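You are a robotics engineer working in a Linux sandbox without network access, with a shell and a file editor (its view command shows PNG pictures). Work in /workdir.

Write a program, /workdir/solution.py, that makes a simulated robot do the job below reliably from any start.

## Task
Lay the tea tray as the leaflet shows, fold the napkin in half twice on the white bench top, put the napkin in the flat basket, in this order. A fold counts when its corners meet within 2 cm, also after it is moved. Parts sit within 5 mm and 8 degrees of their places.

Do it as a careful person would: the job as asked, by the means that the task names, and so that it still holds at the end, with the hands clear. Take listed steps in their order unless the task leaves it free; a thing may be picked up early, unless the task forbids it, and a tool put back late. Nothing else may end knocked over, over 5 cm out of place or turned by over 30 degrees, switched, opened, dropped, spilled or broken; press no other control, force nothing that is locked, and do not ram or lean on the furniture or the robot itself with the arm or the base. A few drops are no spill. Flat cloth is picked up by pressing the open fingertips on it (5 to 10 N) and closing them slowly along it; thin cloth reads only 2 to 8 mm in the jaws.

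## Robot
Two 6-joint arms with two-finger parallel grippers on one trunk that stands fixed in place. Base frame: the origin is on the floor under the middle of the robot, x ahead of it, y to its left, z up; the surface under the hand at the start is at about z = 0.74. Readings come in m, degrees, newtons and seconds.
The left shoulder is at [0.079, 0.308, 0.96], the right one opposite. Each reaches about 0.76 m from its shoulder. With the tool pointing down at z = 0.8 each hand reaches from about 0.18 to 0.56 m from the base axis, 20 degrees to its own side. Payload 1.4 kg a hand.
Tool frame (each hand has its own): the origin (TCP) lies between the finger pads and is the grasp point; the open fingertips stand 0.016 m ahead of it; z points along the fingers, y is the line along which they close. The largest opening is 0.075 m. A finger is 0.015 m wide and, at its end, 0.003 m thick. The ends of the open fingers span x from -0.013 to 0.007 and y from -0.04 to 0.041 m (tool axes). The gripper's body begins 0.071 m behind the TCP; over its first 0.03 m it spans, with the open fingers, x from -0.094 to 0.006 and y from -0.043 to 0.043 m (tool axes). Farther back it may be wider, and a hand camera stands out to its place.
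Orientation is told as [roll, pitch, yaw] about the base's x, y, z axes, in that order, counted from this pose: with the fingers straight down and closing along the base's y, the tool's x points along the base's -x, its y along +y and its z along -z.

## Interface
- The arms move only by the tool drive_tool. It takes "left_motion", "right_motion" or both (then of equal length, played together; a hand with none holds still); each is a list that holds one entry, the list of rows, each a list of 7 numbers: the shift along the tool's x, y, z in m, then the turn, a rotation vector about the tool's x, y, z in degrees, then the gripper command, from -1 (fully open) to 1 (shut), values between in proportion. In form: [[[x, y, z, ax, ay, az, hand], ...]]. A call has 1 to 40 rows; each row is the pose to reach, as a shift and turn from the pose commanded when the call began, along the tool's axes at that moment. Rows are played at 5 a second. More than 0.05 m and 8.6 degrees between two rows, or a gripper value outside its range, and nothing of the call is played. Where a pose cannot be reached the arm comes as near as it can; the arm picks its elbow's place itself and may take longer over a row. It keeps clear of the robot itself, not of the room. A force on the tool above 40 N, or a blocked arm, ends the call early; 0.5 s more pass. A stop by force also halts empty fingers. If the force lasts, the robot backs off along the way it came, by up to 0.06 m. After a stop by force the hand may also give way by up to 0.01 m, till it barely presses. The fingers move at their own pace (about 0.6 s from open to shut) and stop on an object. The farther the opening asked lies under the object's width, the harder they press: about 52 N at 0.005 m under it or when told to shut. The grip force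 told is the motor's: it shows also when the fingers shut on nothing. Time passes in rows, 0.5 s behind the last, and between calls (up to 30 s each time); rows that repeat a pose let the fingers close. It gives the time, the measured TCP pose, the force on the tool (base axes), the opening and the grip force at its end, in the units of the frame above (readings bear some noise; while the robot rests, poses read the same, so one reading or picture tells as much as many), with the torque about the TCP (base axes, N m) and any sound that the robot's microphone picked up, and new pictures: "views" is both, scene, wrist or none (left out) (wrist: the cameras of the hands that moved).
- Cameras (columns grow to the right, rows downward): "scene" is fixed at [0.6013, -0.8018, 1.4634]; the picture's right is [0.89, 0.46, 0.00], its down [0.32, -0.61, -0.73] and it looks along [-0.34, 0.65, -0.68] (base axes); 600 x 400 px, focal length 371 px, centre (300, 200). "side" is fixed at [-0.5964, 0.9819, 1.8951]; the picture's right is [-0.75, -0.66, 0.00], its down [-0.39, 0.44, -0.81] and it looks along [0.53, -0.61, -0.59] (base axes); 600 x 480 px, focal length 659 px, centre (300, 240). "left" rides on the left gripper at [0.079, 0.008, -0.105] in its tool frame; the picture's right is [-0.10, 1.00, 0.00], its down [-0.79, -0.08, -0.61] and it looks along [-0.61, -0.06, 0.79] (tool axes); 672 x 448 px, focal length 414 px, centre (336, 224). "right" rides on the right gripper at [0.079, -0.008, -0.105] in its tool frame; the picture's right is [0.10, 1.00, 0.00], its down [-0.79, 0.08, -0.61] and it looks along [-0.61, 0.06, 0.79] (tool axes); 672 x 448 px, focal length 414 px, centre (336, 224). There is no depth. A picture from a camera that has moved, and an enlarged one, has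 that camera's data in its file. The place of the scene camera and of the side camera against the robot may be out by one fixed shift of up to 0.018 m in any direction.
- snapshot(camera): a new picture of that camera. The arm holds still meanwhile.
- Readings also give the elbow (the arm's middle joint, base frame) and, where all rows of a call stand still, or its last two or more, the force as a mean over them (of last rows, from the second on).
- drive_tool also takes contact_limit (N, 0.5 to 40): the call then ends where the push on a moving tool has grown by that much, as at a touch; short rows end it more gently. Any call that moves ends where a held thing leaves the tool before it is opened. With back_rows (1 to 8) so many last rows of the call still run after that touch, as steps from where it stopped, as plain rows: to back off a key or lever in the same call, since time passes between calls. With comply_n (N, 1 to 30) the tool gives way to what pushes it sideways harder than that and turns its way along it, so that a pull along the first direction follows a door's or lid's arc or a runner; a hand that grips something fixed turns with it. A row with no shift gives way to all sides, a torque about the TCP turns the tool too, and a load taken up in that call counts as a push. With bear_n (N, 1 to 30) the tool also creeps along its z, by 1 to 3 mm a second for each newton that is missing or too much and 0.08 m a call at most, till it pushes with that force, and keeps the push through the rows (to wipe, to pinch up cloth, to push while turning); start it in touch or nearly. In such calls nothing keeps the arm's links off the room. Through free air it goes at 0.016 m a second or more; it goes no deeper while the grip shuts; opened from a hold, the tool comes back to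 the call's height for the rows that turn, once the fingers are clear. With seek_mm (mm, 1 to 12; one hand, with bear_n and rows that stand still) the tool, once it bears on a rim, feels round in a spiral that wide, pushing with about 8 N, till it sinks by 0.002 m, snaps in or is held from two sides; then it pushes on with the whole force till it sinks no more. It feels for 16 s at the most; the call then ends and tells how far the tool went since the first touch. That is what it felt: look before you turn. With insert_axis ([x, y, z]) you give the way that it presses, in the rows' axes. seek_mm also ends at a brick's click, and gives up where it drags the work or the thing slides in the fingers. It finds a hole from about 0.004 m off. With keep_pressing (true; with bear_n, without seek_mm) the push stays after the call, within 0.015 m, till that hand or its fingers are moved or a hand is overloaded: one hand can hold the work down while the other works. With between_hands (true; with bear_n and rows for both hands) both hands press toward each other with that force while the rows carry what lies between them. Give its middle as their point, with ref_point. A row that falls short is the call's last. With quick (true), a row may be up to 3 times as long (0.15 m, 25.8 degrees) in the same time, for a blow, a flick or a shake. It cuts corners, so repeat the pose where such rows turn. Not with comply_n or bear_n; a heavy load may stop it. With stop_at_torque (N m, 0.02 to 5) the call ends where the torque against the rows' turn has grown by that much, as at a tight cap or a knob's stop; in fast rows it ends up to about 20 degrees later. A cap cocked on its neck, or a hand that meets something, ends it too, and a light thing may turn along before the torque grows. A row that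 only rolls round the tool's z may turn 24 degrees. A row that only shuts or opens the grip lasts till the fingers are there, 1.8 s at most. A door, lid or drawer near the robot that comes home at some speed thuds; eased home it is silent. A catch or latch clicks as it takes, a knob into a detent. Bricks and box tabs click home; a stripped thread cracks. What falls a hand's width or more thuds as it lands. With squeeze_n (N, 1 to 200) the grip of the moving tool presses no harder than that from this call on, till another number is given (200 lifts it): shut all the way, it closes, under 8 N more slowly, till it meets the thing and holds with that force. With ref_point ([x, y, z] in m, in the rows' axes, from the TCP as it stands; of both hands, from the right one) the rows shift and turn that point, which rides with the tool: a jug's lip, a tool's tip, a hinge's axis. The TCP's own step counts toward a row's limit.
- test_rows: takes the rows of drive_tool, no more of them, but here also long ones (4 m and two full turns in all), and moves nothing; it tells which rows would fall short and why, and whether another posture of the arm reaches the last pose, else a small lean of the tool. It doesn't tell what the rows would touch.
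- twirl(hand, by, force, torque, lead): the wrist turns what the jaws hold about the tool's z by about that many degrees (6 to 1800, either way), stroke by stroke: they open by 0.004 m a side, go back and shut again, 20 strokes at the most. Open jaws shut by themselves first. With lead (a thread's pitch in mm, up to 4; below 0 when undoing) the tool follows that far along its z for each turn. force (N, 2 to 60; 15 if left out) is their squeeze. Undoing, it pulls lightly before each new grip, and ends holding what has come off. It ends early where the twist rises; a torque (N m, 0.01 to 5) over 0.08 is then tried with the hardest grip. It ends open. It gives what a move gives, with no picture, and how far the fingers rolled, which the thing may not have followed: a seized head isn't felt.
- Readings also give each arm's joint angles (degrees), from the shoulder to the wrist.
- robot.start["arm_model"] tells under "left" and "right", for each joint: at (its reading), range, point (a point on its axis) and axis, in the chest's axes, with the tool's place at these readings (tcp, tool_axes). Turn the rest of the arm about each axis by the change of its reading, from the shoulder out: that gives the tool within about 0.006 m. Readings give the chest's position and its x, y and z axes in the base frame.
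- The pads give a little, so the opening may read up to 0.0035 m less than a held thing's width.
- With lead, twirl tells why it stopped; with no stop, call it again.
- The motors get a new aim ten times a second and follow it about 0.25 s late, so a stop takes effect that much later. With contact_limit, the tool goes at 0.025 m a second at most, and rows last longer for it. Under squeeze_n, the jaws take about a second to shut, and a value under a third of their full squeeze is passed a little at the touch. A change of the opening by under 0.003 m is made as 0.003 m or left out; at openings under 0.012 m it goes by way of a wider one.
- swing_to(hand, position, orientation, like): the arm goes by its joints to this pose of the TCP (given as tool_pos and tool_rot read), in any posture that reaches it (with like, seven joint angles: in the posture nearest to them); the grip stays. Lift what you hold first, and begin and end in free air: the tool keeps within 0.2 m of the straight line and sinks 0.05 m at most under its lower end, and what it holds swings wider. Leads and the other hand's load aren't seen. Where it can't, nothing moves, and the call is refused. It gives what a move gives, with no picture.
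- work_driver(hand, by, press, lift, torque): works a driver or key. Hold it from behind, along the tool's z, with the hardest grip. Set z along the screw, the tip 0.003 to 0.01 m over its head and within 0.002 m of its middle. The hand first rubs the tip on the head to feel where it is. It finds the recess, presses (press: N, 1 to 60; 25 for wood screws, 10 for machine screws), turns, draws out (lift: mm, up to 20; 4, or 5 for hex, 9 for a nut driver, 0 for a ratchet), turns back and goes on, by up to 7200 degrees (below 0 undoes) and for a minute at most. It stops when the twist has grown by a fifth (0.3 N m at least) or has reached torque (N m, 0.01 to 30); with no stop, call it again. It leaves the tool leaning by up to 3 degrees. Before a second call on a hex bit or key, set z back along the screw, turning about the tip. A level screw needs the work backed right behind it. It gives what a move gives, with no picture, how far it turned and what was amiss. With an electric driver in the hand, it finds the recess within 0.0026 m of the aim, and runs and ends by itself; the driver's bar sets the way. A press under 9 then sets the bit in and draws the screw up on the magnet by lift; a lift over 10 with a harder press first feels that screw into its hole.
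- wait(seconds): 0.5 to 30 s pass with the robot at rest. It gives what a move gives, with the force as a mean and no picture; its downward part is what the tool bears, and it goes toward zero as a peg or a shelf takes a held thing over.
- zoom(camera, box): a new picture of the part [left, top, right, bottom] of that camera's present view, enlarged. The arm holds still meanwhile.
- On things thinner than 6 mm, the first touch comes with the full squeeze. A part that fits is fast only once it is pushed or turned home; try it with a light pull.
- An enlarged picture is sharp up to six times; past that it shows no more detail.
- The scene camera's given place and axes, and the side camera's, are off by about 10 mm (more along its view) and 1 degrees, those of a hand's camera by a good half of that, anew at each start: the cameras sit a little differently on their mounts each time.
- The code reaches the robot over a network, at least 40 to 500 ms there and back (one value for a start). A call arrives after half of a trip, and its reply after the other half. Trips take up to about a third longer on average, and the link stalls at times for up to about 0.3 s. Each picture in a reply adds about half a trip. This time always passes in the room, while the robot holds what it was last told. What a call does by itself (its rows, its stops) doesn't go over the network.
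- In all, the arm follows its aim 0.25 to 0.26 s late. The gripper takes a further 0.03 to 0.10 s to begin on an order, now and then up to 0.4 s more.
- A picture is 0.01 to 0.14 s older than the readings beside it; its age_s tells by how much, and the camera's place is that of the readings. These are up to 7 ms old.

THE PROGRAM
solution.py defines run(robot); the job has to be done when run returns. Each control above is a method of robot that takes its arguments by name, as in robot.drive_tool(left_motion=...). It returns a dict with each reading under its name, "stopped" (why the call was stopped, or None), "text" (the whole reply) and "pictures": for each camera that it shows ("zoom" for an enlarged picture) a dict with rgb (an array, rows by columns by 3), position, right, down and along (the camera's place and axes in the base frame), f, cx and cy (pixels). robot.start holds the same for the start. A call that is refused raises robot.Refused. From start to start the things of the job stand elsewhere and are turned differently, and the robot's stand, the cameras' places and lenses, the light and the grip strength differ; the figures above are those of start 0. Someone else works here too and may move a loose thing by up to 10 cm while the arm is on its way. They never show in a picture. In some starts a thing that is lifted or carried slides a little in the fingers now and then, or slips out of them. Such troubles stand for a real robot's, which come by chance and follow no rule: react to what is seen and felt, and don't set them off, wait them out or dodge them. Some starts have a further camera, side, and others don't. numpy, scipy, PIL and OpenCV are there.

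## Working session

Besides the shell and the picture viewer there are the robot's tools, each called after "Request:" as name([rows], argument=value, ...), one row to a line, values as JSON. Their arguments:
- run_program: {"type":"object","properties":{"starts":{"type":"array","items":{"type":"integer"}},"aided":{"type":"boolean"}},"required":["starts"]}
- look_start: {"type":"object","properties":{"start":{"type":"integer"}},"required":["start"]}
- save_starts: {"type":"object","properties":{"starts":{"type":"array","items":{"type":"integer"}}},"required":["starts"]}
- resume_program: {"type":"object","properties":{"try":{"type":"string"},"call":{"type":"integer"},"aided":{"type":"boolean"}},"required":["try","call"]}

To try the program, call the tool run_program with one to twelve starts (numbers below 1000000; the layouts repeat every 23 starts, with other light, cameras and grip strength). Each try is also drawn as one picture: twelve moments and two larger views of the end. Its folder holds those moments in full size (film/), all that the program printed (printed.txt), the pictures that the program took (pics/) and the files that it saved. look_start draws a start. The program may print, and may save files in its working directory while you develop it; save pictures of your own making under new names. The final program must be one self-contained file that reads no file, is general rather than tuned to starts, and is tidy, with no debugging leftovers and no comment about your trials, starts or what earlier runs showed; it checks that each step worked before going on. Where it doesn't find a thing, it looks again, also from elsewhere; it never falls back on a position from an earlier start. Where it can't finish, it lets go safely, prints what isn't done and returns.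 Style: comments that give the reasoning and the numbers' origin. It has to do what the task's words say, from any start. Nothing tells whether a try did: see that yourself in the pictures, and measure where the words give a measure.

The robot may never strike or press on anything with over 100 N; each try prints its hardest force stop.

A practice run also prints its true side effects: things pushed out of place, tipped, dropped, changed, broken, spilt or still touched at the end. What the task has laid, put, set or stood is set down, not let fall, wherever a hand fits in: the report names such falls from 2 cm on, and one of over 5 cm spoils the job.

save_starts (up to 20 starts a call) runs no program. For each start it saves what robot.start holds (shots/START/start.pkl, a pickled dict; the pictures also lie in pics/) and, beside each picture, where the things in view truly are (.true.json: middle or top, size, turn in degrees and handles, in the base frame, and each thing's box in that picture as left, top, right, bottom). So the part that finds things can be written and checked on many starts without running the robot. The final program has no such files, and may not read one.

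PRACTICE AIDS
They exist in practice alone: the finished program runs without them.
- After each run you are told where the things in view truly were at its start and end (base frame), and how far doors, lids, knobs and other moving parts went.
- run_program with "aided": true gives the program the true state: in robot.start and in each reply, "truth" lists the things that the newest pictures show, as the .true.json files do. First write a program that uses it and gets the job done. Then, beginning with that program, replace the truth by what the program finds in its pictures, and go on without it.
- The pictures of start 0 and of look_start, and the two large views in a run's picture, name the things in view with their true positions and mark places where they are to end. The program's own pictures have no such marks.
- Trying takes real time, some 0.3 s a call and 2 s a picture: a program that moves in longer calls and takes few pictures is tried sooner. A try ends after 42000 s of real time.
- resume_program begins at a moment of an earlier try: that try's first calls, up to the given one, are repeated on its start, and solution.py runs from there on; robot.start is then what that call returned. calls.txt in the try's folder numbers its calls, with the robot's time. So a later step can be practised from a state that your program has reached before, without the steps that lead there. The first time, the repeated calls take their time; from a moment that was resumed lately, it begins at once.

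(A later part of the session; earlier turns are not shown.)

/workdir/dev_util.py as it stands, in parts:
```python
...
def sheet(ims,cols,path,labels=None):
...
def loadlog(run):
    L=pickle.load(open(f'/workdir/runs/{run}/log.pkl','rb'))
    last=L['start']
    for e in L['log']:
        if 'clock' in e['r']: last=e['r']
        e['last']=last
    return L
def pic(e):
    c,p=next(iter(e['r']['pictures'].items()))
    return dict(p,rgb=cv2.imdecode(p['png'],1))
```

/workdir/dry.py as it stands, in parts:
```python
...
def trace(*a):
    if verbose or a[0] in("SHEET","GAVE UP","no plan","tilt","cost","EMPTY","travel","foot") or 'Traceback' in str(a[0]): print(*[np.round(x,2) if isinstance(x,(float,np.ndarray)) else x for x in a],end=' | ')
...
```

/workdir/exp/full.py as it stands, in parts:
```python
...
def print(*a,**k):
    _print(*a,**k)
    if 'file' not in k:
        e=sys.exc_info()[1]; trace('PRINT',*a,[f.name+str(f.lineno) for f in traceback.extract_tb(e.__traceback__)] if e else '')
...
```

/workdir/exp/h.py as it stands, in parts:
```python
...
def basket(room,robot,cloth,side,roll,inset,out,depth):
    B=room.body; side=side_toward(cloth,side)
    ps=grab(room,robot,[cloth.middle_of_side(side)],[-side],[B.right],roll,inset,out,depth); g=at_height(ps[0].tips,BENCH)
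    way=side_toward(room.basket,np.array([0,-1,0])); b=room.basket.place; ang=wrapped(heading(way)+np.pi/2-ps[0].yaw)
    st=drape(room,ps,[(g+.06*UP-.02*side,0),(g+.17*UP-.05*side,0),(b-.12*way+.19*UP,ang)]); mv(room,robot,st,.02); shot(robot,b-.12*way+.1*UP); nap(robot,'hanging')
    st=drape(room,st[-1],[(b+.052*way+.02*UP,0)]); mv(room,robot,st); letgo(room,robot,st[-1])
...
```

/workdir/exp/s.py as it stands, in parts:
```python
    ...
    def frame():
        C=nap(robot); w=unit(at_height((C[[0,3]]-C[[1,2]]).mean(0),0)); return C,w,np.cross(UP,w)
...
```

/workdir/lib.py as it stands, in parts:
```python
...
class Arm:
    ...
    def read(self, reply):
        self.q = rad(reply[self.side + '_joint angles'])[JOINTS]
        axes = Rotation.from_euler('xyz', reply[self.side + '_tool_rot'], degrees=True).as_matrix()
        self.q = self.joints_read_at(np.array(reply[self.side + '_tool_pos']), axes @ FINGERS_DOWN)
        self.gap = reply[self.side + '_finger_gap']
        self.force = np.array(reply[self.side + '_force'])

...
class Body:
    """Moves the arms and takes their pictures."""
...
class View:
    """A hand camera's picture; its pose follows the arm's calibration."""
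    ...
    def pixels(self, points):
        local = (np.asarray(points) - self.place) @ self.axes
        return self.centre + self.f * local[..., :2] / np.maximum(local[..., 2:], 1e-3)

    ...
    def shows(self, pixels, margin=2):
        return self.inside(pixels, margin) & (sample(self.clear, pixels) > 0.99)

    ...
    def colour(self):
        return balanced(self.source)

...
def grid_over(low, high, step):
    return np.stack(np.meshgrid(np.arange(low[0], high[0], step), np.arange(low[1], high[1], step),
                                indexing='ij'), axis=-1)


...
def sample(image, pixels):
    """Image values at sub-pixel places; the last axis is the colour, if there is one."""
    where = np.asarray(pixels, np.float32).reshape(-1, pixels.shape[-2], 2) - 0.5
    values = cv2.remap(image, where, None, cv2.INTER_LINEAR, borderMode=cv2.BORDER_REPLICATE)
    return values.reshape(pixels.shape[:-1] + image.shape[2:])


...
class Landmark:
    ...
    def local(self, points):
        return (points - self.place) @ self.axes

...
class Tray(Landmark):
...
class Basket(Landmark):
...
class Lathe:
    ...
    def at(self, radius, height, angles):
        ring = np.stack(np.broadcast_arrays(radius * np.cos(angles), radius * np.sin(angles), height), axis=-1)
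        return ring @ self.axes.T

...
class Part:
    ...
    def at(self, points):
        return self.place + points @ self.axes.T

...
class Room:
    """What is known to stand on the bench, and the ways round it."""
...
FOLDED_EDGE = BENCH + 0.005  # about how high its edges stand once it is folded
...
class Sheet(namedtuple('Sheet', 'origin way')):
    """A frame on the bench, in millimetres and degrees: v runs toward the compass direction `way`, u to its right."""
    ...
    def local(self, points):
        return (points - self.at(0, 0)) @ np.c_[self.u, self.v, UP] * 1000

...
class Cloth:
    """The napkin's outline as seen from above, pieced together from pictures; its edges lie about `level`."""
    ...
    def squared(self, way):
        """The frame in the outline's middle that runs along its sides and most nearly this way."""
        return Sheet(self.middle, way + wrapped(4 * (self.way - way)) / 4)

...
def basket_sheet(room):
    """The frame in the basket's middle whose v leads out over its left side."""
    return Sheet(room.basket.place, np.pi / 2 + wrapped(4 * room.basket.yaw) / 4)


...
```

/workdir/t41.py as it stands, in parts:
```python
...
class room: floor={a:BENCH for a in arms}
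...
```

```bash
cd /workdir; python3 t137.py 049
```

```text
209 V55/50/6/45/17 pa 4,1|11,-7|-3,3 foot125(-8) [90,55,-12] do 0,0|0,0|0,0 mv0 tips[-3,0,8] gr 0,1|3,-1|0,2 mv0 g2.2 g2.2 ba 0,1|20,-1|-4,4 m19 at[-78  43]
      W4/28/64/12/0 e19 dow 0,1|20,-1|-4,4 z2 m19 went 19 [-6,0,0] 43.1 low 1,1|10,-6|-3,5 z10 m15 don 1,1|13,-3|-3,5 z3 m14
      W4/28/45/4/0 e13 dow 1,1|15,-3|-4,5 z2 m14 went 13 [-5,0,1] 32.3 low 0,2|8,-8|4,9 z11 m17 don 1,3|11,-3|-2,6 z7 m12
210 V55/50/2/45/8 pa 2,-3|9,-10|-4,-1 EMPTY the
    pa 1,-3|9,-10|-5,-1 EMPTY the
    pa 1,-3|9,-10|-5,-1 EMPTY the ba 2,-3|11,-7|-4,-3 m13 at[-350  165]
      W4/28/32/8/0 e9 dow 2,-3|11,-7|-4,-3 z0 m12 went 9 [-3,0,0] 22.1 low 4,-2|10,-6|-1,-2 z1 m11 don 3,-3|11,-6|-3,-3 z1 m12
      W4/28/45/8/0 e9 dow 3,-3|11,-6|-3,-3 z1 m12 went 9 [-2,0,1] 35.2 low 2,-3|10,-6|-2,-3 z1 m12 don 3,-3|9,-7|-2,-3 z1 m12
211 V55/50/8/45/8 pa 4,-1|7,-7|-6,-2 foot120(-9) [90,55,-12] do 0,0|0,0|0,0 mv0 tips[-3,2,8] gr 0,1|1,-1|0,2 mv0 g2.2 g2.4 ba 4,-1|7,-14|-2,-5 m19 at[-70  60]
      W4/28/32/8/0 e5 dow 4,0|7,-12|-2,-6 z0 m19 went 7 [-3,1,0] 24.8 low 3,1|7,-13|-1,-4 z0 m18 don 3,0|6,-15|-3,-4 z2 m19
      W4/28/45/4/0 e5 dow 3,0|6,-15|-3,-4 z0 m19 went 7 [-3,1,1] 37.1 low 3,0|6,-15|-2,-4 z0 m19 don 3,1|4,-15|-2,-5 z2 m21
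212 V55/50/5/45/0 pa 2,-3|15,-3|-5,-1 foot144(0) [90,50,-12] do 0,-1|0,0|0,-2 mv0 tips[-5,1,7] gr 0,-1|7,-3|-1,0 mv2 g2.2 g2.2 ba 3,-5|25,0|-6,1 m25 at[-79  63]
      W4/28/64/12/0 e25 dow 2,-4|25,0|-6,2 z2 m25 went 25 [-5,0,0] 37.8 low 3,-3|12,-1|-2,2 z26 m29 don 3,-5|15,-2|-5,2 z17 m22
      W7/0/55/8/1 e14 dow 3,-3|11,-3|-3,3 z13 m17 went 14 [0,-2,0] 40.0 low 1,-3|11,-1|-2,0 z13 m17 don 2,-4|10,2|-4,1 z10 m14
230 V55/50/2/45/8 pa 0,12|5,-9|-1,8 foot134(0) [90,55,-12] do 0,0|0,0|0,0 mv0 tips[-1,2,7] gr 1,0|0,0|2,1 mv2 g2.0 g2.0 ba -1,8|7,-8|-1,10 m10 at[-78  61]
      W4/28/45/8/0 e7 dow -3,8|7,-9|-2,11 z2 m11 went 7 [0,1,0] 36.7 low -2,8|1,-10|3,11 z5 m11 don -1,8|7,-9|-1,11 z1 m10
      W7/0/55/8/1 e10 dow -1,8|7,-9|-1,11 z3 m11 went 10 [-2,0,0] 42.8 low 0,8|12,-15|2,11 z2 m20 don 0,7|5,-10|1,11 z2 m11
232 V55/50/8/45/8 pa 7,0|11,-8|-7,6 foot135(0) [90,50,-12] do 0,0|0,0|0,0 mv0 tips[-1,0,2] EMPTY the
    pa 8,1|11,-7|-7,5 foot135(2) [90,55,-12] do 0,0|0,0|0,0 mv0 tips[-2,-1,3] gr -1,0|0,-1|0,1 mv0 g0.7 g0.7 ba 5,5|14,0|-9,1 m15 at[-414   24]
      W4/28/45/8/0 e12 dow 5,4|15,0|-10,0 z2 m15 went 12 [-1,-1,0] 31.7 low 5,6|13,-4|-5,5 z14 m24 don 5,5|13,0|-9,1 z4 m15
      W4/70/60/8/0 e11 dow 5,5|13,0|-9,1 z3 m15 went 11 [-2,0,0] 48.5 low 5,7|13,-3|-11,2 z4 m16 don 5,6|13,-2|-11,0 z3 m17
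235 V55/50/6/45/17 pa 3,-6|11,-6|-1,4 foot149(1) [90,55,-12] do 0,0|0,0|0,0 mv0 tips[-1,-1,2] EMPTY the
    pa 4,-5|12,-5|0,5 foot149(2) [90,55,-12] do 0,0|0,0|0,0 mv0 tips[0,-2,1] gr 0,-1|0,-1|0,1 mv0 g0.7 g0.7 ba 5,-6|12,-2|-2,4 m13 at[-388    7]
      W4/28/45/4/0 e11 dow 5,-6|12,-2|-1,4 z2 m12 went 11 [-2,-1,0] 32.2 low 5,-5|9,-5|1,7 z0 m13 don 6,-3|11,-3|0,7 z2 m12
      W4/70/60/8/0 e11 dow 6,-3|11,-3|0,7 z2 m12 went 11 [-4,-1,0] 49.2 low 6,-3|9,-5|-2,6 z3 m11 don 6,-3|10,-5|-2,6 z2 m11
239 V55/50/5/45/0 pa 3,0|7,-9|-5,3 foot140(6) [90,55,-12] do 0,0|0,0|0,0 mv0 tips[-2,1,6] gr 1,1|11,-2|0,2 mv1 g1.8 g1.8 ba 4,1|24,-9|-4,4 m24 at[-84  64]
      W4/28/45/4/0 e23 dow 4,1|24,-9|-4,4 z2 m24 went 23 [-10,1,0] 20.0 low 3,0|-7,-12|20,2 z18 m24 don 2,0|-11,-11|18,2 z16 m22
      W4/28/32/8/0 e6 dow 2,0|-9,-11|17,2 z14 m20 went 7 [-1,0,0] 23.3 low 3,1|-10,-9|22,2 z16 m23 don 1,1|-12,-12|18,3 z17 m23
242 V55/50/2/45/8 pa 0,-1|13,-6|-4,-3 foot131(-7) [90,50,-12] do 0,0|0,0|0,0 mv0 tips[-3,-1,7] gr 0,1|2,1|-1,-1 mv1 g2.2 g2.3 ba -1,-1|19,-1|-5,-3 m19 at[-85  55]
      W7/0/55/8/1 e18 dow -1,-1|19,-1|-5,-3 z3 m19 went 18 [-4,0,0] 36.4 low -2,0|13,2|-4,-3 z1 m13 don -2,0|8,4|-5,-2 z1 m9
      W4/28/32/8/0 e9 dow -2,-1|8,3|-5,-3 z1 m9 went 9 [-2,0,1] 22.0 low 0,-1|9,2|-3,-3 z2 m9 don -2,-2|7,2|-5,-4 z1 m7
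245 V55/50/8/45/8 pa 2,1|9,-7|-1,7 foot120(-12) [90,50,-12] do -1,0|-2,0|1,0 mv-1 tips[-2,4,9] gr 1,0|2,-2|0,-1 mv-3 g2.6 g2.6 ba 1,0|19,-6|-4,9 m19 at[-70  57]
      W7/0/55/8/1 e18 dow 1,0|19,-6|-4,9 z2 m19 went 18 [-2,-1,0] 36.0 low 0,1|14,-1|-3,8 z1 m14 don 1,-1|8,3|-3,7 z1 m11
      W4/28/64/12/0 e8 dow 1,-1|8,3|-3,7 z0 m11 went 8 [-2,0,0] 55.4 low 0,0|5,0|-2,8 z1 m10 don 0,1|7,1|-2,7 z1 m9
247 V55/50/6/45/17 pa 6,1|8,-9|-1,6 foot141(4) [90,55,-12] do 0,0|0,0|0,0 mv0 tips[1,-1,0] EMPTY the
    pa 6,2|8,-8|-1,7 foot142(5) [90,55,-12] do 0,0|0,0|0,0 mv0 tips[0,-1,1] EMPTY the
    pa 5,2|8,-10|-1,8 foot141(5) [90,55,-12] do 0,0|0,0|0,0 mv0 tips[0,1,1] EMPTY the ba 6,2|8,-8|-1,7 m11 at[-402   84]
      W4/70/60/8/0 e7 dow 5,2|8,-7|-1,7 z5 m11 went 7 [-2,0,0] 51.8 low 6,4|8,-7|-3,8 z3 m10 don 6,3|9,-8|-2,8 z3 m12
      W4/28/64/12/0 e8 dow 5,3|9,-8|-3,8 z2 m12 went 8 [0,0,0] 54.0 low 6,2|9,-9|-3,8 z3 m12 don 5,3|9,-8|-3,8 z1 m12
250 V55/50/5/45/0 pa 4,-4|10,-7|-3,4 foot142(3) [90,55,-12] do 0,0|-1,0|1,-1 mv0 tips[-3,-1,5] gr 0,2|9,-2|1,1 mv-1 g1.9 g1.9 ba 4,-2|25,-7|-2,5 m26 at[-84  66]
      W4/70/60/8/0 e25 dow 4,-2|25,-7|-2,5 z4 m26 went 25 [-9,1,1] 35.0 low 4,0|14,-6|-3,5 z14 m21 don 4,-1|15,-6|-1,5 z3 m15
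      W4/28/45/8/0 e14 dow 4,-1|14,-8|-1,6 z3 m16 went 14 [-1,0,0] 30.7 low 4,0|10,-8|1,6 z1 m13 don 2,-1|7,-8|0,6 z1 m11
```

```bash
cd /workdir; cat exp/devlog.py exp/nap.py; sed -n 1,40p src/60_survey.py | head -5; grep -n "def looks_at" -A32 src/60_survey.py; cat t130.py
```

```text
import pickle, time
class Logged:
    """dev only: records every call"""
    def __init__(s,robot):
        s.__dict__.update(r=robot,start=robot.start,Refused=robot.Refused,log=[],tag='',last=robot.start,truth={})
    def __getattr__(s,n):
        f=getattr(s.r,n)
        def call(**k):
            r=f(**k)
            if 'clock' in r: s.last=r
            rec={a:b for a,b in r.items() if a!='pictures'}
            rec['pictures']={c:dict({a:b for a,b in p.items() if a!='rgb'},png=cv2.imencode('.png',np.asarray(p['rgb']))[1]) for c,p in r.get('pictures',{}).items()}
            s.log.append(dict(n=len(s.log)+1,call=n,args=k,tag=s.tag,r=rec))
            room=globals().get('ROOM',[None])[0]
            if room and n=='snapshot': s.log[-1]['state']=dict(parts=[(p.kind.name,p.place,p.axes) for p in room.parts],shift=[a.shift for a in room.body.arms],white=[a.white for a in room.body.arms],marks=[t and (*t.place[:2],t.yaw) for t in (room.tray,room.basket)])
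            return r
        return call
    def extra(s): return [l for l in s.last['text'].split('\n') if not l.startswith(('left_','right_','chest','clock','left joints','right joints'))]
    def save(s,**k): pickle.dump(dict(start=s.start,log=s.log,**k),open('log.pkl','wb'))
LOG=[None]
def trace(*a):
    r=LOG[0]; print(len(r.log) if r else '',*[np.array2string(x,precision=3,suppress_small=True,separator=',').replace(' ','') if isinstance(x,np.ndarray) else x for x in a],file=TRACE)
    if r and a[0] in('HOP',): r.tag=a[1]
import sys,io
TRACE=open('trace.txt','w',buffering=1)

def save_room(robot,room):
    robot.save(cal={a.side:(a.offset,a.shift,a.mount,a.mount_axes) for a in room.body.arms},marks=[t and (*t.place[:2],t.yaw) for t in (room.tray,room.basket)])
import os,re
def setup(robot):
    n=re.search(r'start(\d+)',os.getcwd()).group(1)
    if 'arm_model' not in robot.start or 'scene' not in robot.start.get('pictures',{}):
        first=pickle.load(open(f'/workdir/runs/{FIRST_RUN}_start{n}/log.pkl','rb'))['start']
        now={**first,**robot.start,'pictures':first['pictures']}; robot=LOG[0]=Logged(robot); robot.start=robot.last=now; things=first['truth']
        B=Body(type('R',(),{'start':first})); B.robot=robot
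        for a in B.arms: a.read(now); a.jaws=a.gap
    else:
        robot=LOG[0]=Logged(robot); B=Body(robot); things=robot.start['truth']
    room=Room(B); c=CALS[n]
    for a in B.arms:
        o,sh,m,r=map(np.array,c[a.side]); a.offset,a.shift,a.mount,a.mount_axes=o,sh,m,turn(r); B.renew_aim(a)
    room.tray,room.basket=Tray(*c['marks'][0]),Basket(*c['marks'][1]); room.unknown=0; room.leaflet=Leaflet([.69,0,BENCH],0.,1.)
    K={'small cup':CUP,'tea tin':TIN,'tea strainer':STRAINER,'teapot lid':LID,'clay teapot':TEAPOT}
    for t in things:
        if t['name'] in K:
            p=at_height(t['centre'],BENCH); R=about_z(rad(t['yaw']))
            room.parts.append(Part(K[t['name']],p-R@[.022,.0145,0]*(t['name']=='clay teapot'),R))
    return robot,room,n
FIRST_RUN='031'
def nap(robot,label=''):
    for t in robot.last.get('truth',[]):
        if t['name']=='napkin':
            C=np.array(t['own_corners']); d=lambda i,j:((C[i]-C[j])*1e3@about_z(getattr(nap,'ang',0.))).round().astype(int)[:2].tolist()
            if label: trace('NAP',label,'top %d'%((t['top_z']-BENCH)*1e3),'open',t['lies_open'],'x',d(3,0),d(2,1),'y',d(0,1),d(3,2),'max %d'%(cdist(C,C).max()*1e3),'z',((C[:,2]-BENCH)*1e3).round().astype(int))
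            return C
def shot(robot,at,half=55):
    p=robot.start['pictures']['scene']; l=np.array([p['right'],p['down'],p['along']])@(at-p['position']); u=np.array([p['cx'],p['cy']])+p['f']*l[:2]/l[2]
    robot.zoom(camera='scene',box=[int(u[0]-1.5*half),int(u[1]-half),int(u[0]+1.5*half),int(u[1]+half)])
# ---------------------------------------------------------------- the survey

WORK_AREA = (0.19, -0.80), (0.86, 0.74)
# Looks over the left half of the bench, mirrored for the right: spot (x, y), yaw, tilt, distance.
# The first four cover it; the others see it from elsewhere.
29:def looks_at(room, spot, swings, tilt, distance, arm=None):
30-    """Pictures of a spot by this hand or the nearer one, from these directions off its straight way there, as asked for."""
31-    arm = arm or min(room.body.arms, key=lambda arm: arm.bearing(spot)[1])
32-    room.park(room.body.other(arm))
33-    ahead = np.degrees(arm.bearing(spot)[0])
34-    yield from filter(None, (room.peer(arm, spot, ahead + swing, tilt, distance) for swing in swings))
35-
36-
37-def sightings_of(landmark, views, turned=15):
38-    """What these views tell of a landmark that is known only roughly, if they show enough of it."""
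39-    found = []
40-    for view in views:
41-        score, seen = landmark.search(view, np.degrees(landmark.yaw) + np.arange(-turned, turned + 1, 5))
42-        try:
43-            if score > 0.45:
44-                found.append(seen.sight(view)._replace(landmark=landmark))
45-        except Trouble:
46-            pass
47-    return found
48-
49-
50-def note_move(room, landmark, place, yaw):
51-    """Note a new pose of the basket, or of the tray with what stands on it."""
52-    before, riders = copy(landmark), [part for part in room.parts if not off_tray(room, part.place)]
53-    landmark.__init__(*place[:2], yaw)
54-    for part in riders if landmark is room.tray else ():
55-        part.place = landmark.place + landmark.axes @ before.local(part.place)
56-        part.axes = landmark.axes @ before.axes.T @ part.axes
57-
58-
59-def was_moved(room, landmark):
60-    """Look whether someone has moved the tray or the basket; if so, note where it is now."""
61-    for view in looks_at(room, landmark.place, (0, 45, -45, 90, -90), 0, 0.36):
import sys
from dev_util import *
L=loadlog(sys.argv[1]); last=None
for e in [dict(n=0,last=L['start'],call='start')]+L['log']:
    for t in e['last'].get('truth',[]):
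        if sys.argv[2] in t['name']:
            s=str({k:v for k,v in t.items() if k not in('box',)})
            if s!=last: print(e['n'],e['call'],s[:260])
            last=s
print(L['marks'])
```

```bash
cd /workdir; cat src/*.py > lib.py; cat > off.py <<'EOF'
# offline: rooms and views from logs
import lib, numpy as np, cv2, glob
from lib import *
from dev_util import loadlog, pic, sheet
lib.trace=lambda *a:None
ORDER=[2,1,0,3]
def room_of(L):
    B=Body(type('R',(),{'start':L['start']})); room=Room(B)
    for a in B.arms: a.offset,a.shift,a.mount,a.mount_axes=L['cal'][a.side]
    room.tray,room.basket=Tray(*L['marks'][0]),Basket(*L['marks'][1]); room.unknown=0
    return room
def view_of(room,e):
    c=next(iter(e['r']['pictures'])); a=getattr(room.body,c); a.read(e['last'])
    st=e.get('state')
    if st:
        for arm,s,w in zip(room.body.arms,st['shift'],st['white']): arm.shift,arm.white=s,w
        room.tray,room.basket=Tray(*st['marks'][0]),Basket(*st['marks'][1])
    return View(pic(e),a)
def corners(e):
    for r in (e['r'],e['last']):
        for t in r.get('truth',[]):
            if t['name']=='napkin': return np.array(t['own_corners'])[ORDER]
def rect(view,frame,z,half=110,step=.4):
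    u,v=np.meshgrid(np.arange(-half,half,step),np.arange(half,-half,-step))
    P=frame.at(u[...,None],v[...,None],z); return sample(view.colour.astype(np.float32),view.pixels(P))
def show(im): return np.ascontiguousarray((255*np.clip(im,0,1)**.6).astype(np.uint8))
EOF
cat > t140.py <<'EOF'
from off import *
import sys
ims=[];lab=[]
for s in sys.argv[3:]:
    L=loadlog(f'{sys.argv[1]}_start{s}'); room=room_of(L)
    es=[e for e in L['log'] if e['r'].get('pictures') and e.get('tag')==sys.argv[2]]
    for e in es:
        v=view_of(room,e); fr=Sheet(room.basket.place,basket_sheet(room).way-np.pi/2); C=corners(e)
        im=show(rect(v,fr,8,110,.45))
        if C is not None:
          for c,col in zip(fr.local(C),[(0,0,255),(0,200,255),(0,255,0),(255,255,0)]): cv2.circle(im,(int((c[0]+110)/.45),int((110-c[1])/.45)),3,col,1)
        ims.append(im); lab.append(f"{s} {e['n']}")
sheet(ims,4,'v/a.png',lab); print(lab)
EOF
python3 t140.py 049 basketview 209 211 212 230
```

```text
['209 104', '209 106', '209 119', '209 121', '211 135', '211 137', '211 154', '211 156', '212 108', '212 125', '230 114', '230 129']
```

View /workdir/v/a.png

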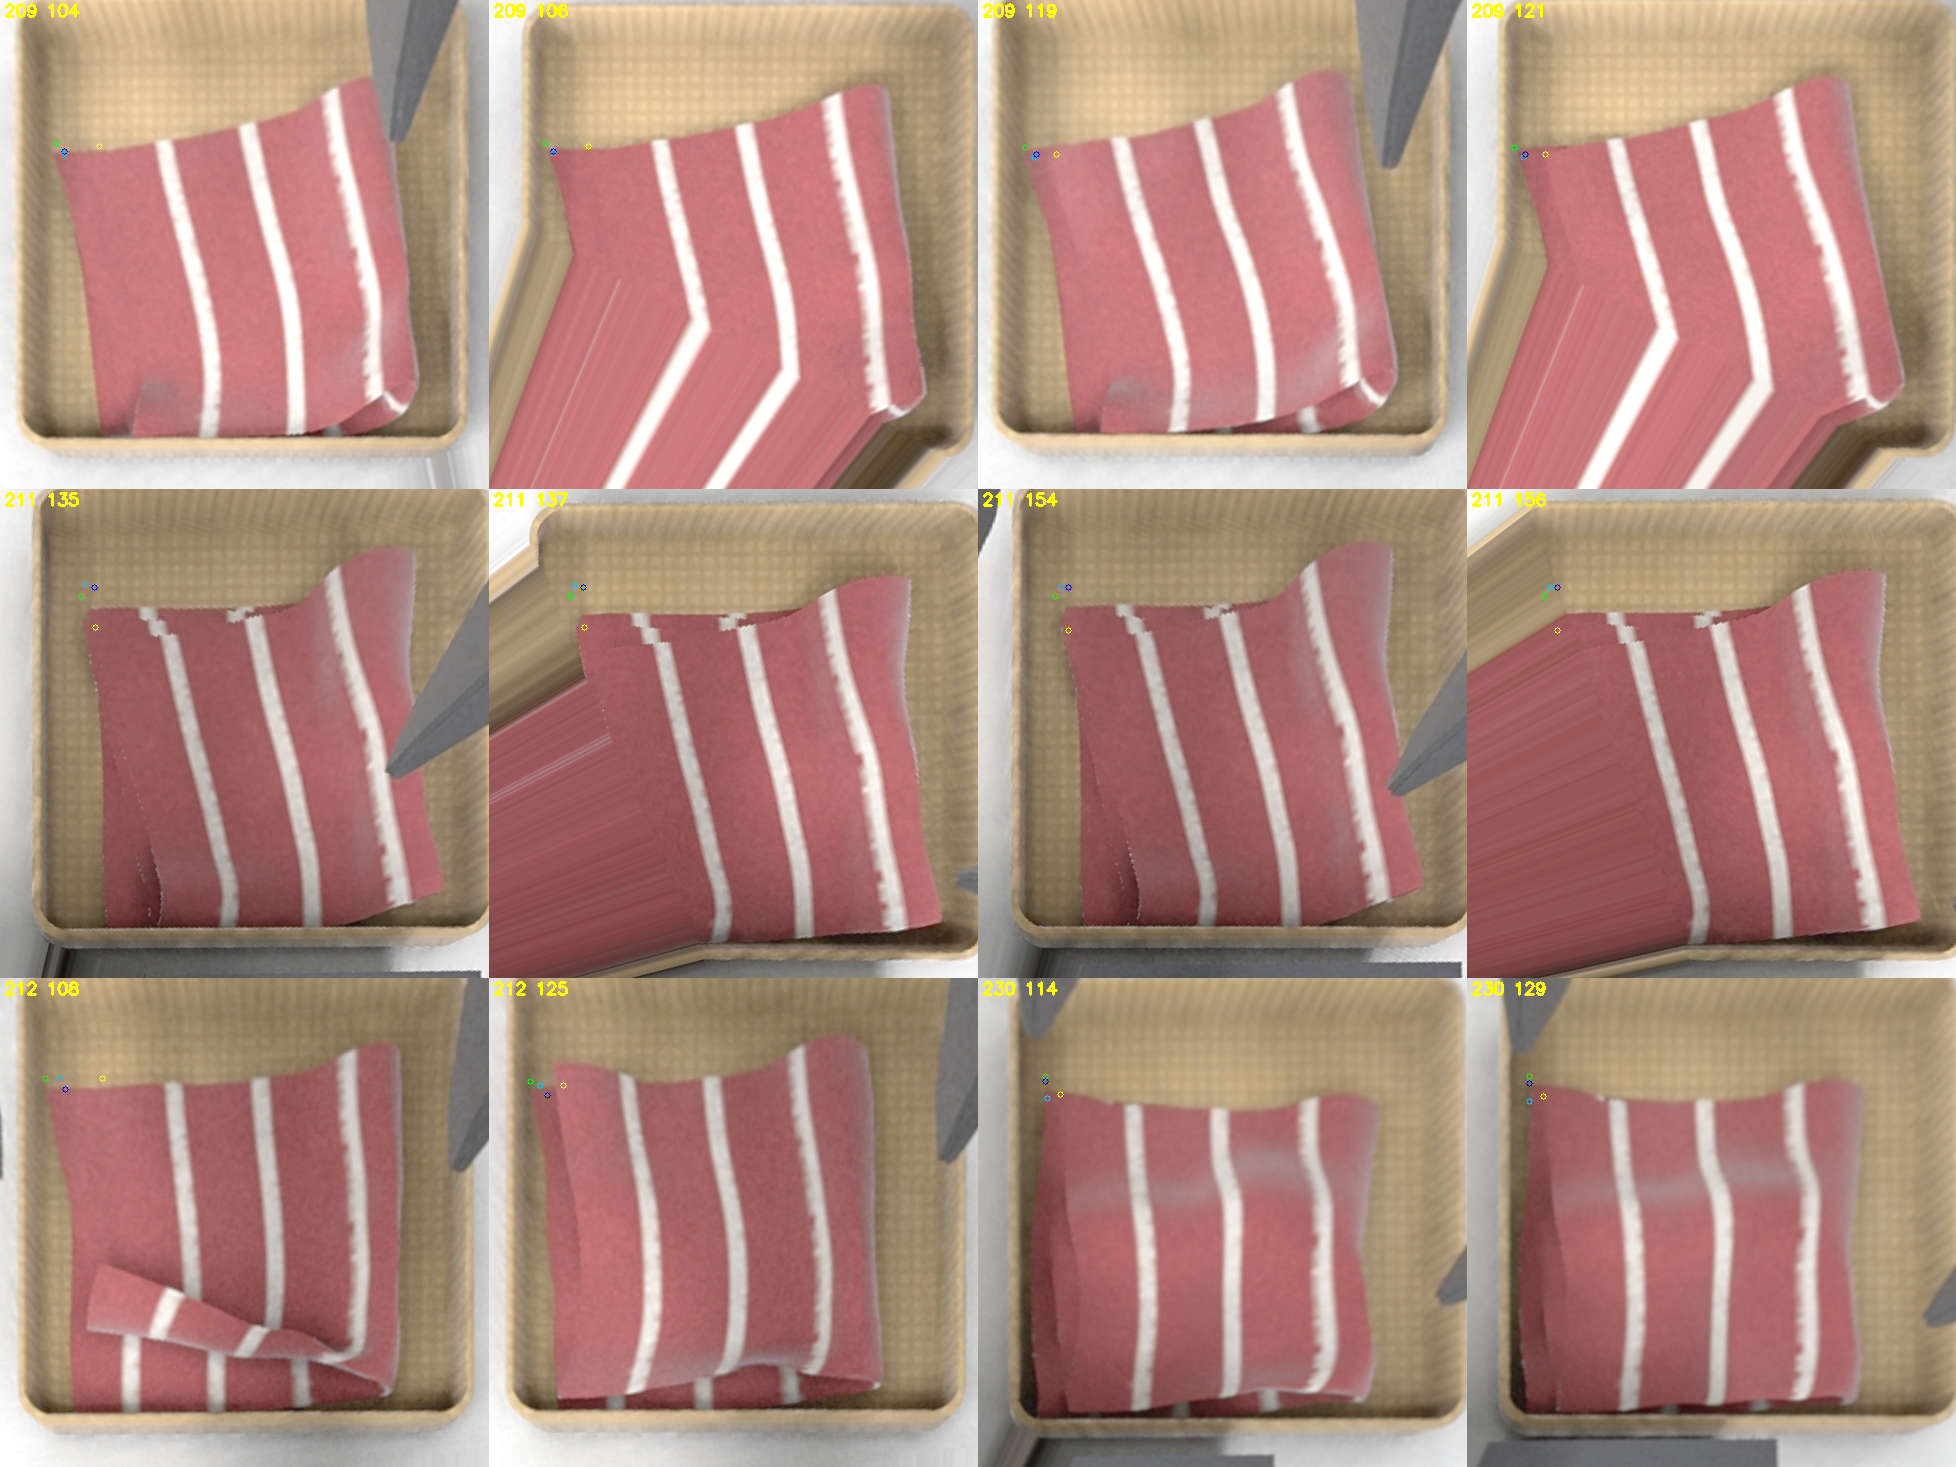

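```bash
cd /workdir; cat > t141.py <<'EOF'
from off import *
import sys,re
# t141.py RUN label cols starts : last picture before the trace line `label`
ims=[];lab=[]
for s in sys.argv[4:]:
    L=loadlog(f'{sys.argv[1]}_start{s}'); room=room_of(L)
    n=[int(l.split()[0]) for l in open(f'runs/{sys.argv[1]}_start{s}/trace.txt') if len(l.split())>1 and l.split()[1]==sys.argv[2]]
    if not n: continue
    es=[e for e in L['log'] if e['r'].get('pictures') and e['n']<=n[0] and 'right' in e['r']['pictures']]
    e=es[-1]; v=view_of(room,e); C=corners(e)
    cl=Cloth(room,[v],FOLDED_EDGE); fr=cl.squared(0.2)
    im=show(rect(v,fr,6,110,.5))
    if C is not None:
      for c,col in zip(fr.local(C),[(0,0,255),(0,200,255),(0,255,0),(255,255,0)]): cv2.circle(im,(int((c[0]+110)/.5),int((110-c[1])/.5)),3,col,1)
    ims.append(im); lab.append(f"{s} {e['n']}")
sheet(ims,int(sys.argv[3]),'v/a.png',lab); print(lab)
EOF
python3 t141.py 049 packet 4 230 232 235 239 242 245 247 250 210 211 209 212
```

```text
['230 83', '232 81', '235 79', '239 75', '242 77', '245 82', '247 83', '250 84', '210 92', '211 106', '209 78', '212 80']
```

View /workdir/v/a.png

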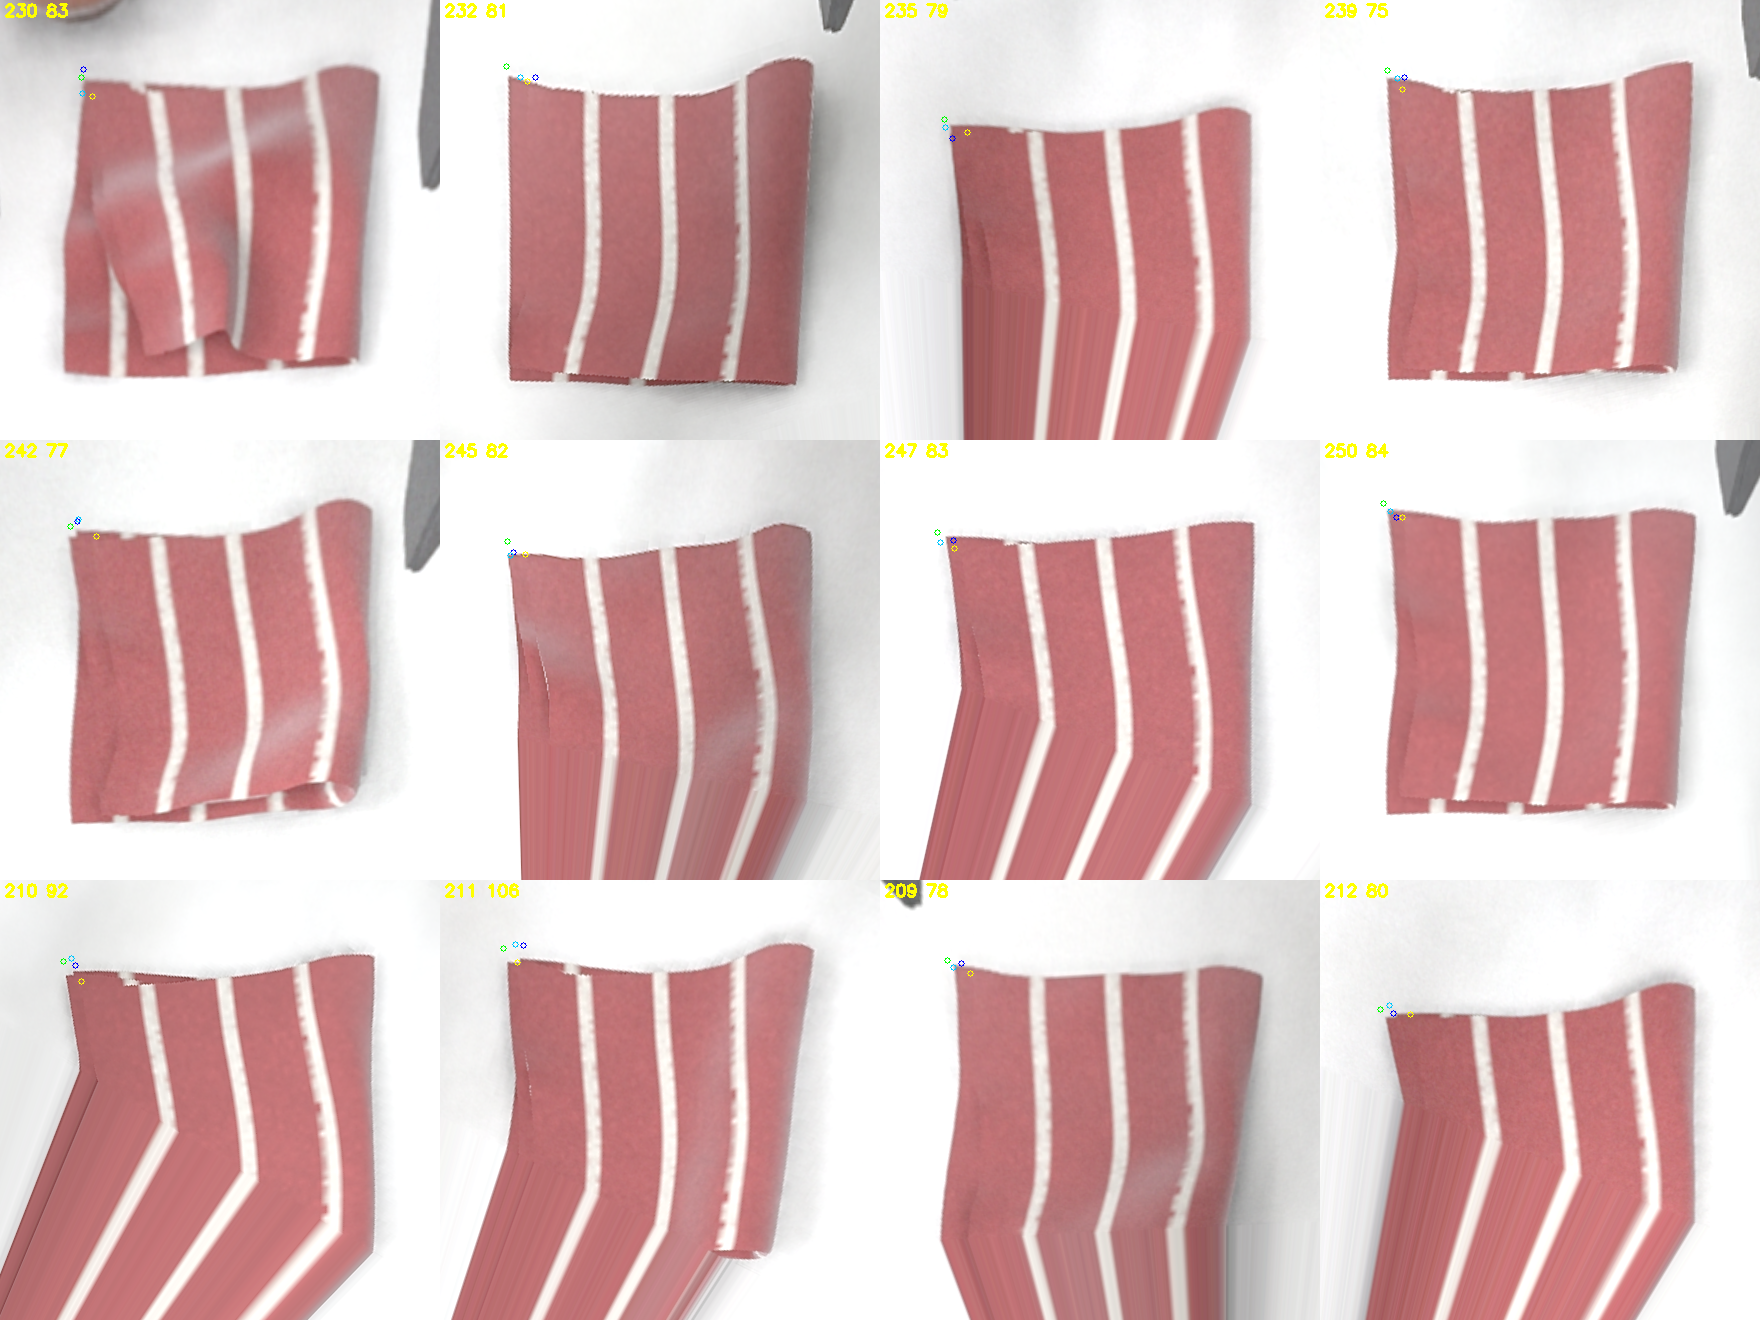

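```bash
cd /workdir; for r in 047 048; do for d in runs/${r}_start*; do echo -n "$d "; grep -h " basket " $d/trace.txt | grep MAX | tail -1 | cut -c1-140; echo; done; done | grep -v '^$'; cat exp/zh.py | head -60
```

```text
runs/047_start211 575 basket [1,-21,0] [-1,-5,0] [4,16,0] [-4,9,1] at [67,46,5] MAX 37 75.0 74.6 
runs/047_start236 587 basket [-2,1,-1] [0,2,0] [2,9,0] [0,-12,2] at [66,52,6] MAX 21 74.9 74.9 
runs/047_start239 449 basket [36,1,-2] [1,15,1] [-19,-1,0] [-18,-15,0] at [58,51,7] MAX 57 75.0 75.0 
runs/047_start245 542 basket [4,2,-1] [4,5,-1] [-1,10,0] [-7,-18,2] at [76,29,6] MAX 28 75.1 75.1 
runs/047_start247 511 basket [4,-17,-2] [2,-1,-2] [0,15,-2] [-6,4,7] at [74,39,7] MAX 32 74.9 74.5 
runs/047_start248 535 basket [0,-4,-2] [-2,5,-2] [2,12,-2] [0,-12,6] at [56,49,3] MAX 25 74.7 74.6 
runs/047_start251 483 basket [0,1,-1] [1,1,0] [0,10,0] [-2,-12,1] at [75,46,6] MAX 22 75.0 75.0 
runs/047_start252 551 basket [-7,-3,-1] [-4,6,0] [8,12,1] [3,-15,1] at [72,41,6] MAX 27 74.5 75.0 
runs/047_start254 738 basket [0,-4,-2] [-6,2,-2] [3,8,2] [3,-5,2] at [57,425,3] MAX 13 75.0 75.0 
runs/047_start256 662 basket [-1,-15,-1] [3,2,0] [5,13,-1] [-6,1,2] at [85,32,6] MAX 28 74.8 74.8 
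runs/047_start261 541 basket [1,2,-1] [0,4,-1] [5,5,0] [-6,-11,2] at [78,35,6] MAX 18 74.9 74.9 
runs/047_start263 502 basket [4,2,-1] [5,5,0] [-2,7,0] [-7,-15,2] at [65,49,6] MAX 23 75.0 75.0 
runs/048_start209 114 basket [-3,4,-1] [-10,4,-1] [-12,5,0] [24,-12,2] at [-65,84,6] MAX 39 74.6 39.6 
runs/048_start210 122 basket [-7,5,3] [-14,4,4] [-17,6,11] [38,-15,-17] at [-62,99,25] MAX 65 74.6 40.4 
runs/048_start211 
runs/048_start212 118 basket [-5,-4,-1] [-7,-4,-1] [-3,6,-1] [16,2,2] at [-41,79,6] MAX 24 74.9 40.0 
runs/048_start230 108 basket [-6,1,-1] [-7,0,-1] [-2,2,0] [14,-4,2] at [-50,75,6] MAX 20 74.9 39.6 
runs/048_start232 113 basket [3,4,-1] [-2,3,-1] [-11,1,-1] [9,-8,3] at [-39,81,6] MAX 22 74.9 39.9 
runs/048_start235 110 basket [-7,0,-2] [-3,-1,-1] [-4,3,0] [15,-2,2] at [-45,77,7] MAX 22 74.7 40.3 
runs/048_start239 104 basket [-2,1,-1] [-5,0,-1] [-5,3,0] [12,-4,2] at [-56,76,6] MAX 18 75.0 39.6 
runs/048_start242 113 basket [-4,7,-1] [-11,6,-1] [-2,0,1] [18,-12,2] at [-64,83,6] MAX 34 75.0 39.7 
runs/048_start245 119 basket [-10,-5,-1] [-12,-6,1] [5,10,-1] [17,1,1] at [-47,77,6] MAX 30 75.1 40.0 
runs/048_start247 102 basket [-23,-3,-1] [-25,-7,1] [4,6,-1] [43,4,1] at [-49,80,6] MAX 68 74.9 40.0 
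runs/048_start250 120 basket [-22,-14,7] [-3,-4,-3] [4,10,-4] [21,8,0] at [-70,57,9] MAX 49 74.8 40.1 
USE='230 232 235 239 242 245 247 250 210 211 209 212'.split()
# lean, gap, depth, along, advance while closing, iron
SV=[(35,75,16,40,10,0),(50,56,28,76,4,12),(35,75,26,60,10,10)]
# A from hem, gap, close by, open to, force
WV=[(40,64,14,64,8),(42,75,21,75,8),(92,50,0,75,8),(45,55,14,55,11)]
def choose(k):
    global S_LEAN,S_GAP,BITE_DEPTH,BITE_ALONG,S_ADV,S_IRON,SLANT
    S_LEAN,S_GAP,BITE_DEPTH,BITE_ALONG,S_ADV,S_IRON=SV[k]
    SLANT=round(.85*np.degrees(np.arctan2(76-BITE_ALONG,76-BITE_DEPTH+S_IRON))); trace('VARIANT',k,*SV[k])
def lane(room):
    square = basket_sheet(room)
    return Sheet(square.at(BITE_ALONG - 81, BITE_DEPTH - S_IRON - 80), square.way - rad(SLANT))
def scoop_company(grip):
    under, beside = (grip.opened(S_GAP/1e3).shifted(-back * flat(grip.way)) for back in (S_ADV/1e3, BITE_DEPTH/1e3+.02))
    return [under, beside, beside.shifted(0.04 * UP)]
def plan_stow(planner, packet, limit=np.inf, crease=152):
    (left, right), way_in, leeway = planner.gauges, lane(planner.room), ((), (-10, 10), (10, 20, -10, -20), ())
    pin = Station(packet.pinch(left, 40, 72, 0, -90, 30, 0, 0), ((15, -15, 30, -30), (-10, 10), (), ()), PIN_GAP,
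                  lambda pinch: raised([pinch], 0.04))
    grip = packet.pinch(right, crease - BITE_DEPTH, BITE_ALONG, 1, 90, S_LEAN, 0, 90)
    stages = [[pin, Station(grip, ((-15,) if S_LEAN>40 else (), (-8,) if S_LEAN>40 else (), (10, -10, -20), ()), S_GAP/1e3, scoop_company)],
              [Station(grip.shifted((0.008+S_IRON/1e3) * packet.u + 0.021 * UP)._replace(lean=rad(min(S_LEAN,42))), leeway)]]
    stages += [[Station(way_in.pinch(right, u, v, z, SLANT, lean, 0, 90), leeway)] for u, v, z, lean in INTO_BASKET]
    return planner.arrange(stages, limit)
def take_packet(room, pin, grip):
    left, right = room.body.arms; packet=PACK[0]
    under, beside, above = scoop_company(grip)
    room.park(right)
    hover(room, pin.shifted(0.04 * UP), PIN_GAP)
    hover(room, above, S_GAP/1e3)
    check_unmoved(room, right)
    touch_bench(room, beside, beside.tips[2] - grip.tips[2])
    move(room, [raised([beside], 0.005)], 0.005)
    move(room, [raised([pin], 0.016), [pin]], 0.005)
    pushes = press(room, [pin], 9 if S_IRON else 7)
    probe('down',packet)
    move(room, [raised([under], 0.002)], 0.005)
    room.body.settle([right], 0.001, 2)
    change_jaws(room, [grip.opened(0.012)], 0.012)
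    if S_IRON:
        for _ in range(4):
            move(room, [[grip]], rows=1, gaps={right: 0.0}, squeeze_n=3)
            trace('light',round(right.gap*1e3,1))
            if right.gap<.006: break
        probe('low',packet)
        grip=grip.shifted(S_IRON/1e3*packet.u+.002*UP)
        move(room,[[grip]]*2,.004,squeeze_n=3)
        trace('ironed',round(right.gap*1e3,1),*fmt(packet.local(right.tips())-packet.local(grip.tips)),right.force.round(1))
    shut(room, [grip])
    unpress(room, [pin], pushes)
    move(room, [raised([pin], 0.04)], 0.008)
    room.park(left)
    check_cloth([grip])
PACK=[None]
def inch(room,corner,frame,name,A,gap,by,to,force,sign=1):
    right=room.body.right; mid=A+gap/2
    st=Station(corner.pinch(right,mid,-34,8,0,0,0,0),((),(10,-10,20),(),()),max(gap,to)/1e3,lambda p:raised([p],.05))
    plan=Planner(room).arrange([[st]])
    if not plan.stages: trace('no plan'); return
    start=plan.stages[0][0]
```

```bash
cd /workdir; cat > t142.py <<'EOF'
from off import *
import sys,re
# t142.py RUN cols starts : last full view of the basket
ims=[];lab=[]
for s in sys.argv[3:]:
    L=loadlog(f'{sys.argv[1]}_start{s}'); room=room_of(L)
    es=[e for e in L['log'] if e['r'].get('pictures') and 'right' in e['r']['pictures']]
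    best=None
    for e in es[::-1][:4]:
        v=view_of(room,e); fr=Sheet(room.basket.place,basket_sheet(room).way-np.pi/2)
        sc=v.shows(v.pixels(fr.at(*np.moveaxis(grid_over([-80,-80],[81,81],20).reshape(-1,2,1),1,0)))[None]).mean()
        if best is None or sc>best[0]+.05: best=sc,e,v,fr
    sc,e,v,fr=best; C=corners(e)
    im=show(rect(v,fr,6,110,.5))
    if C is not None:
      for c,col in zip(fr.local(C),[(0,0,255),(0,200,255),(0,255,0),(255,255,0)]): cv2.circle(im,(int((c[0]+110)/.5),int((110-c[1])/.5)),3,col,1)
    ims.append(im); lab.append(f"{s} {e['n']}")
sheet(ims,int(sys.argv[2]),'v/a.png',lab); print(lab)
EOF
python3 t142.py 047 4 211 236 239 245 247 248 251 252 256 261 263
```

```text
['211 568', '236 580', '239 444', '245 535', '247 506', '248 528', '251 476', '252 544', '256 657', '261 534', '263 495']
```

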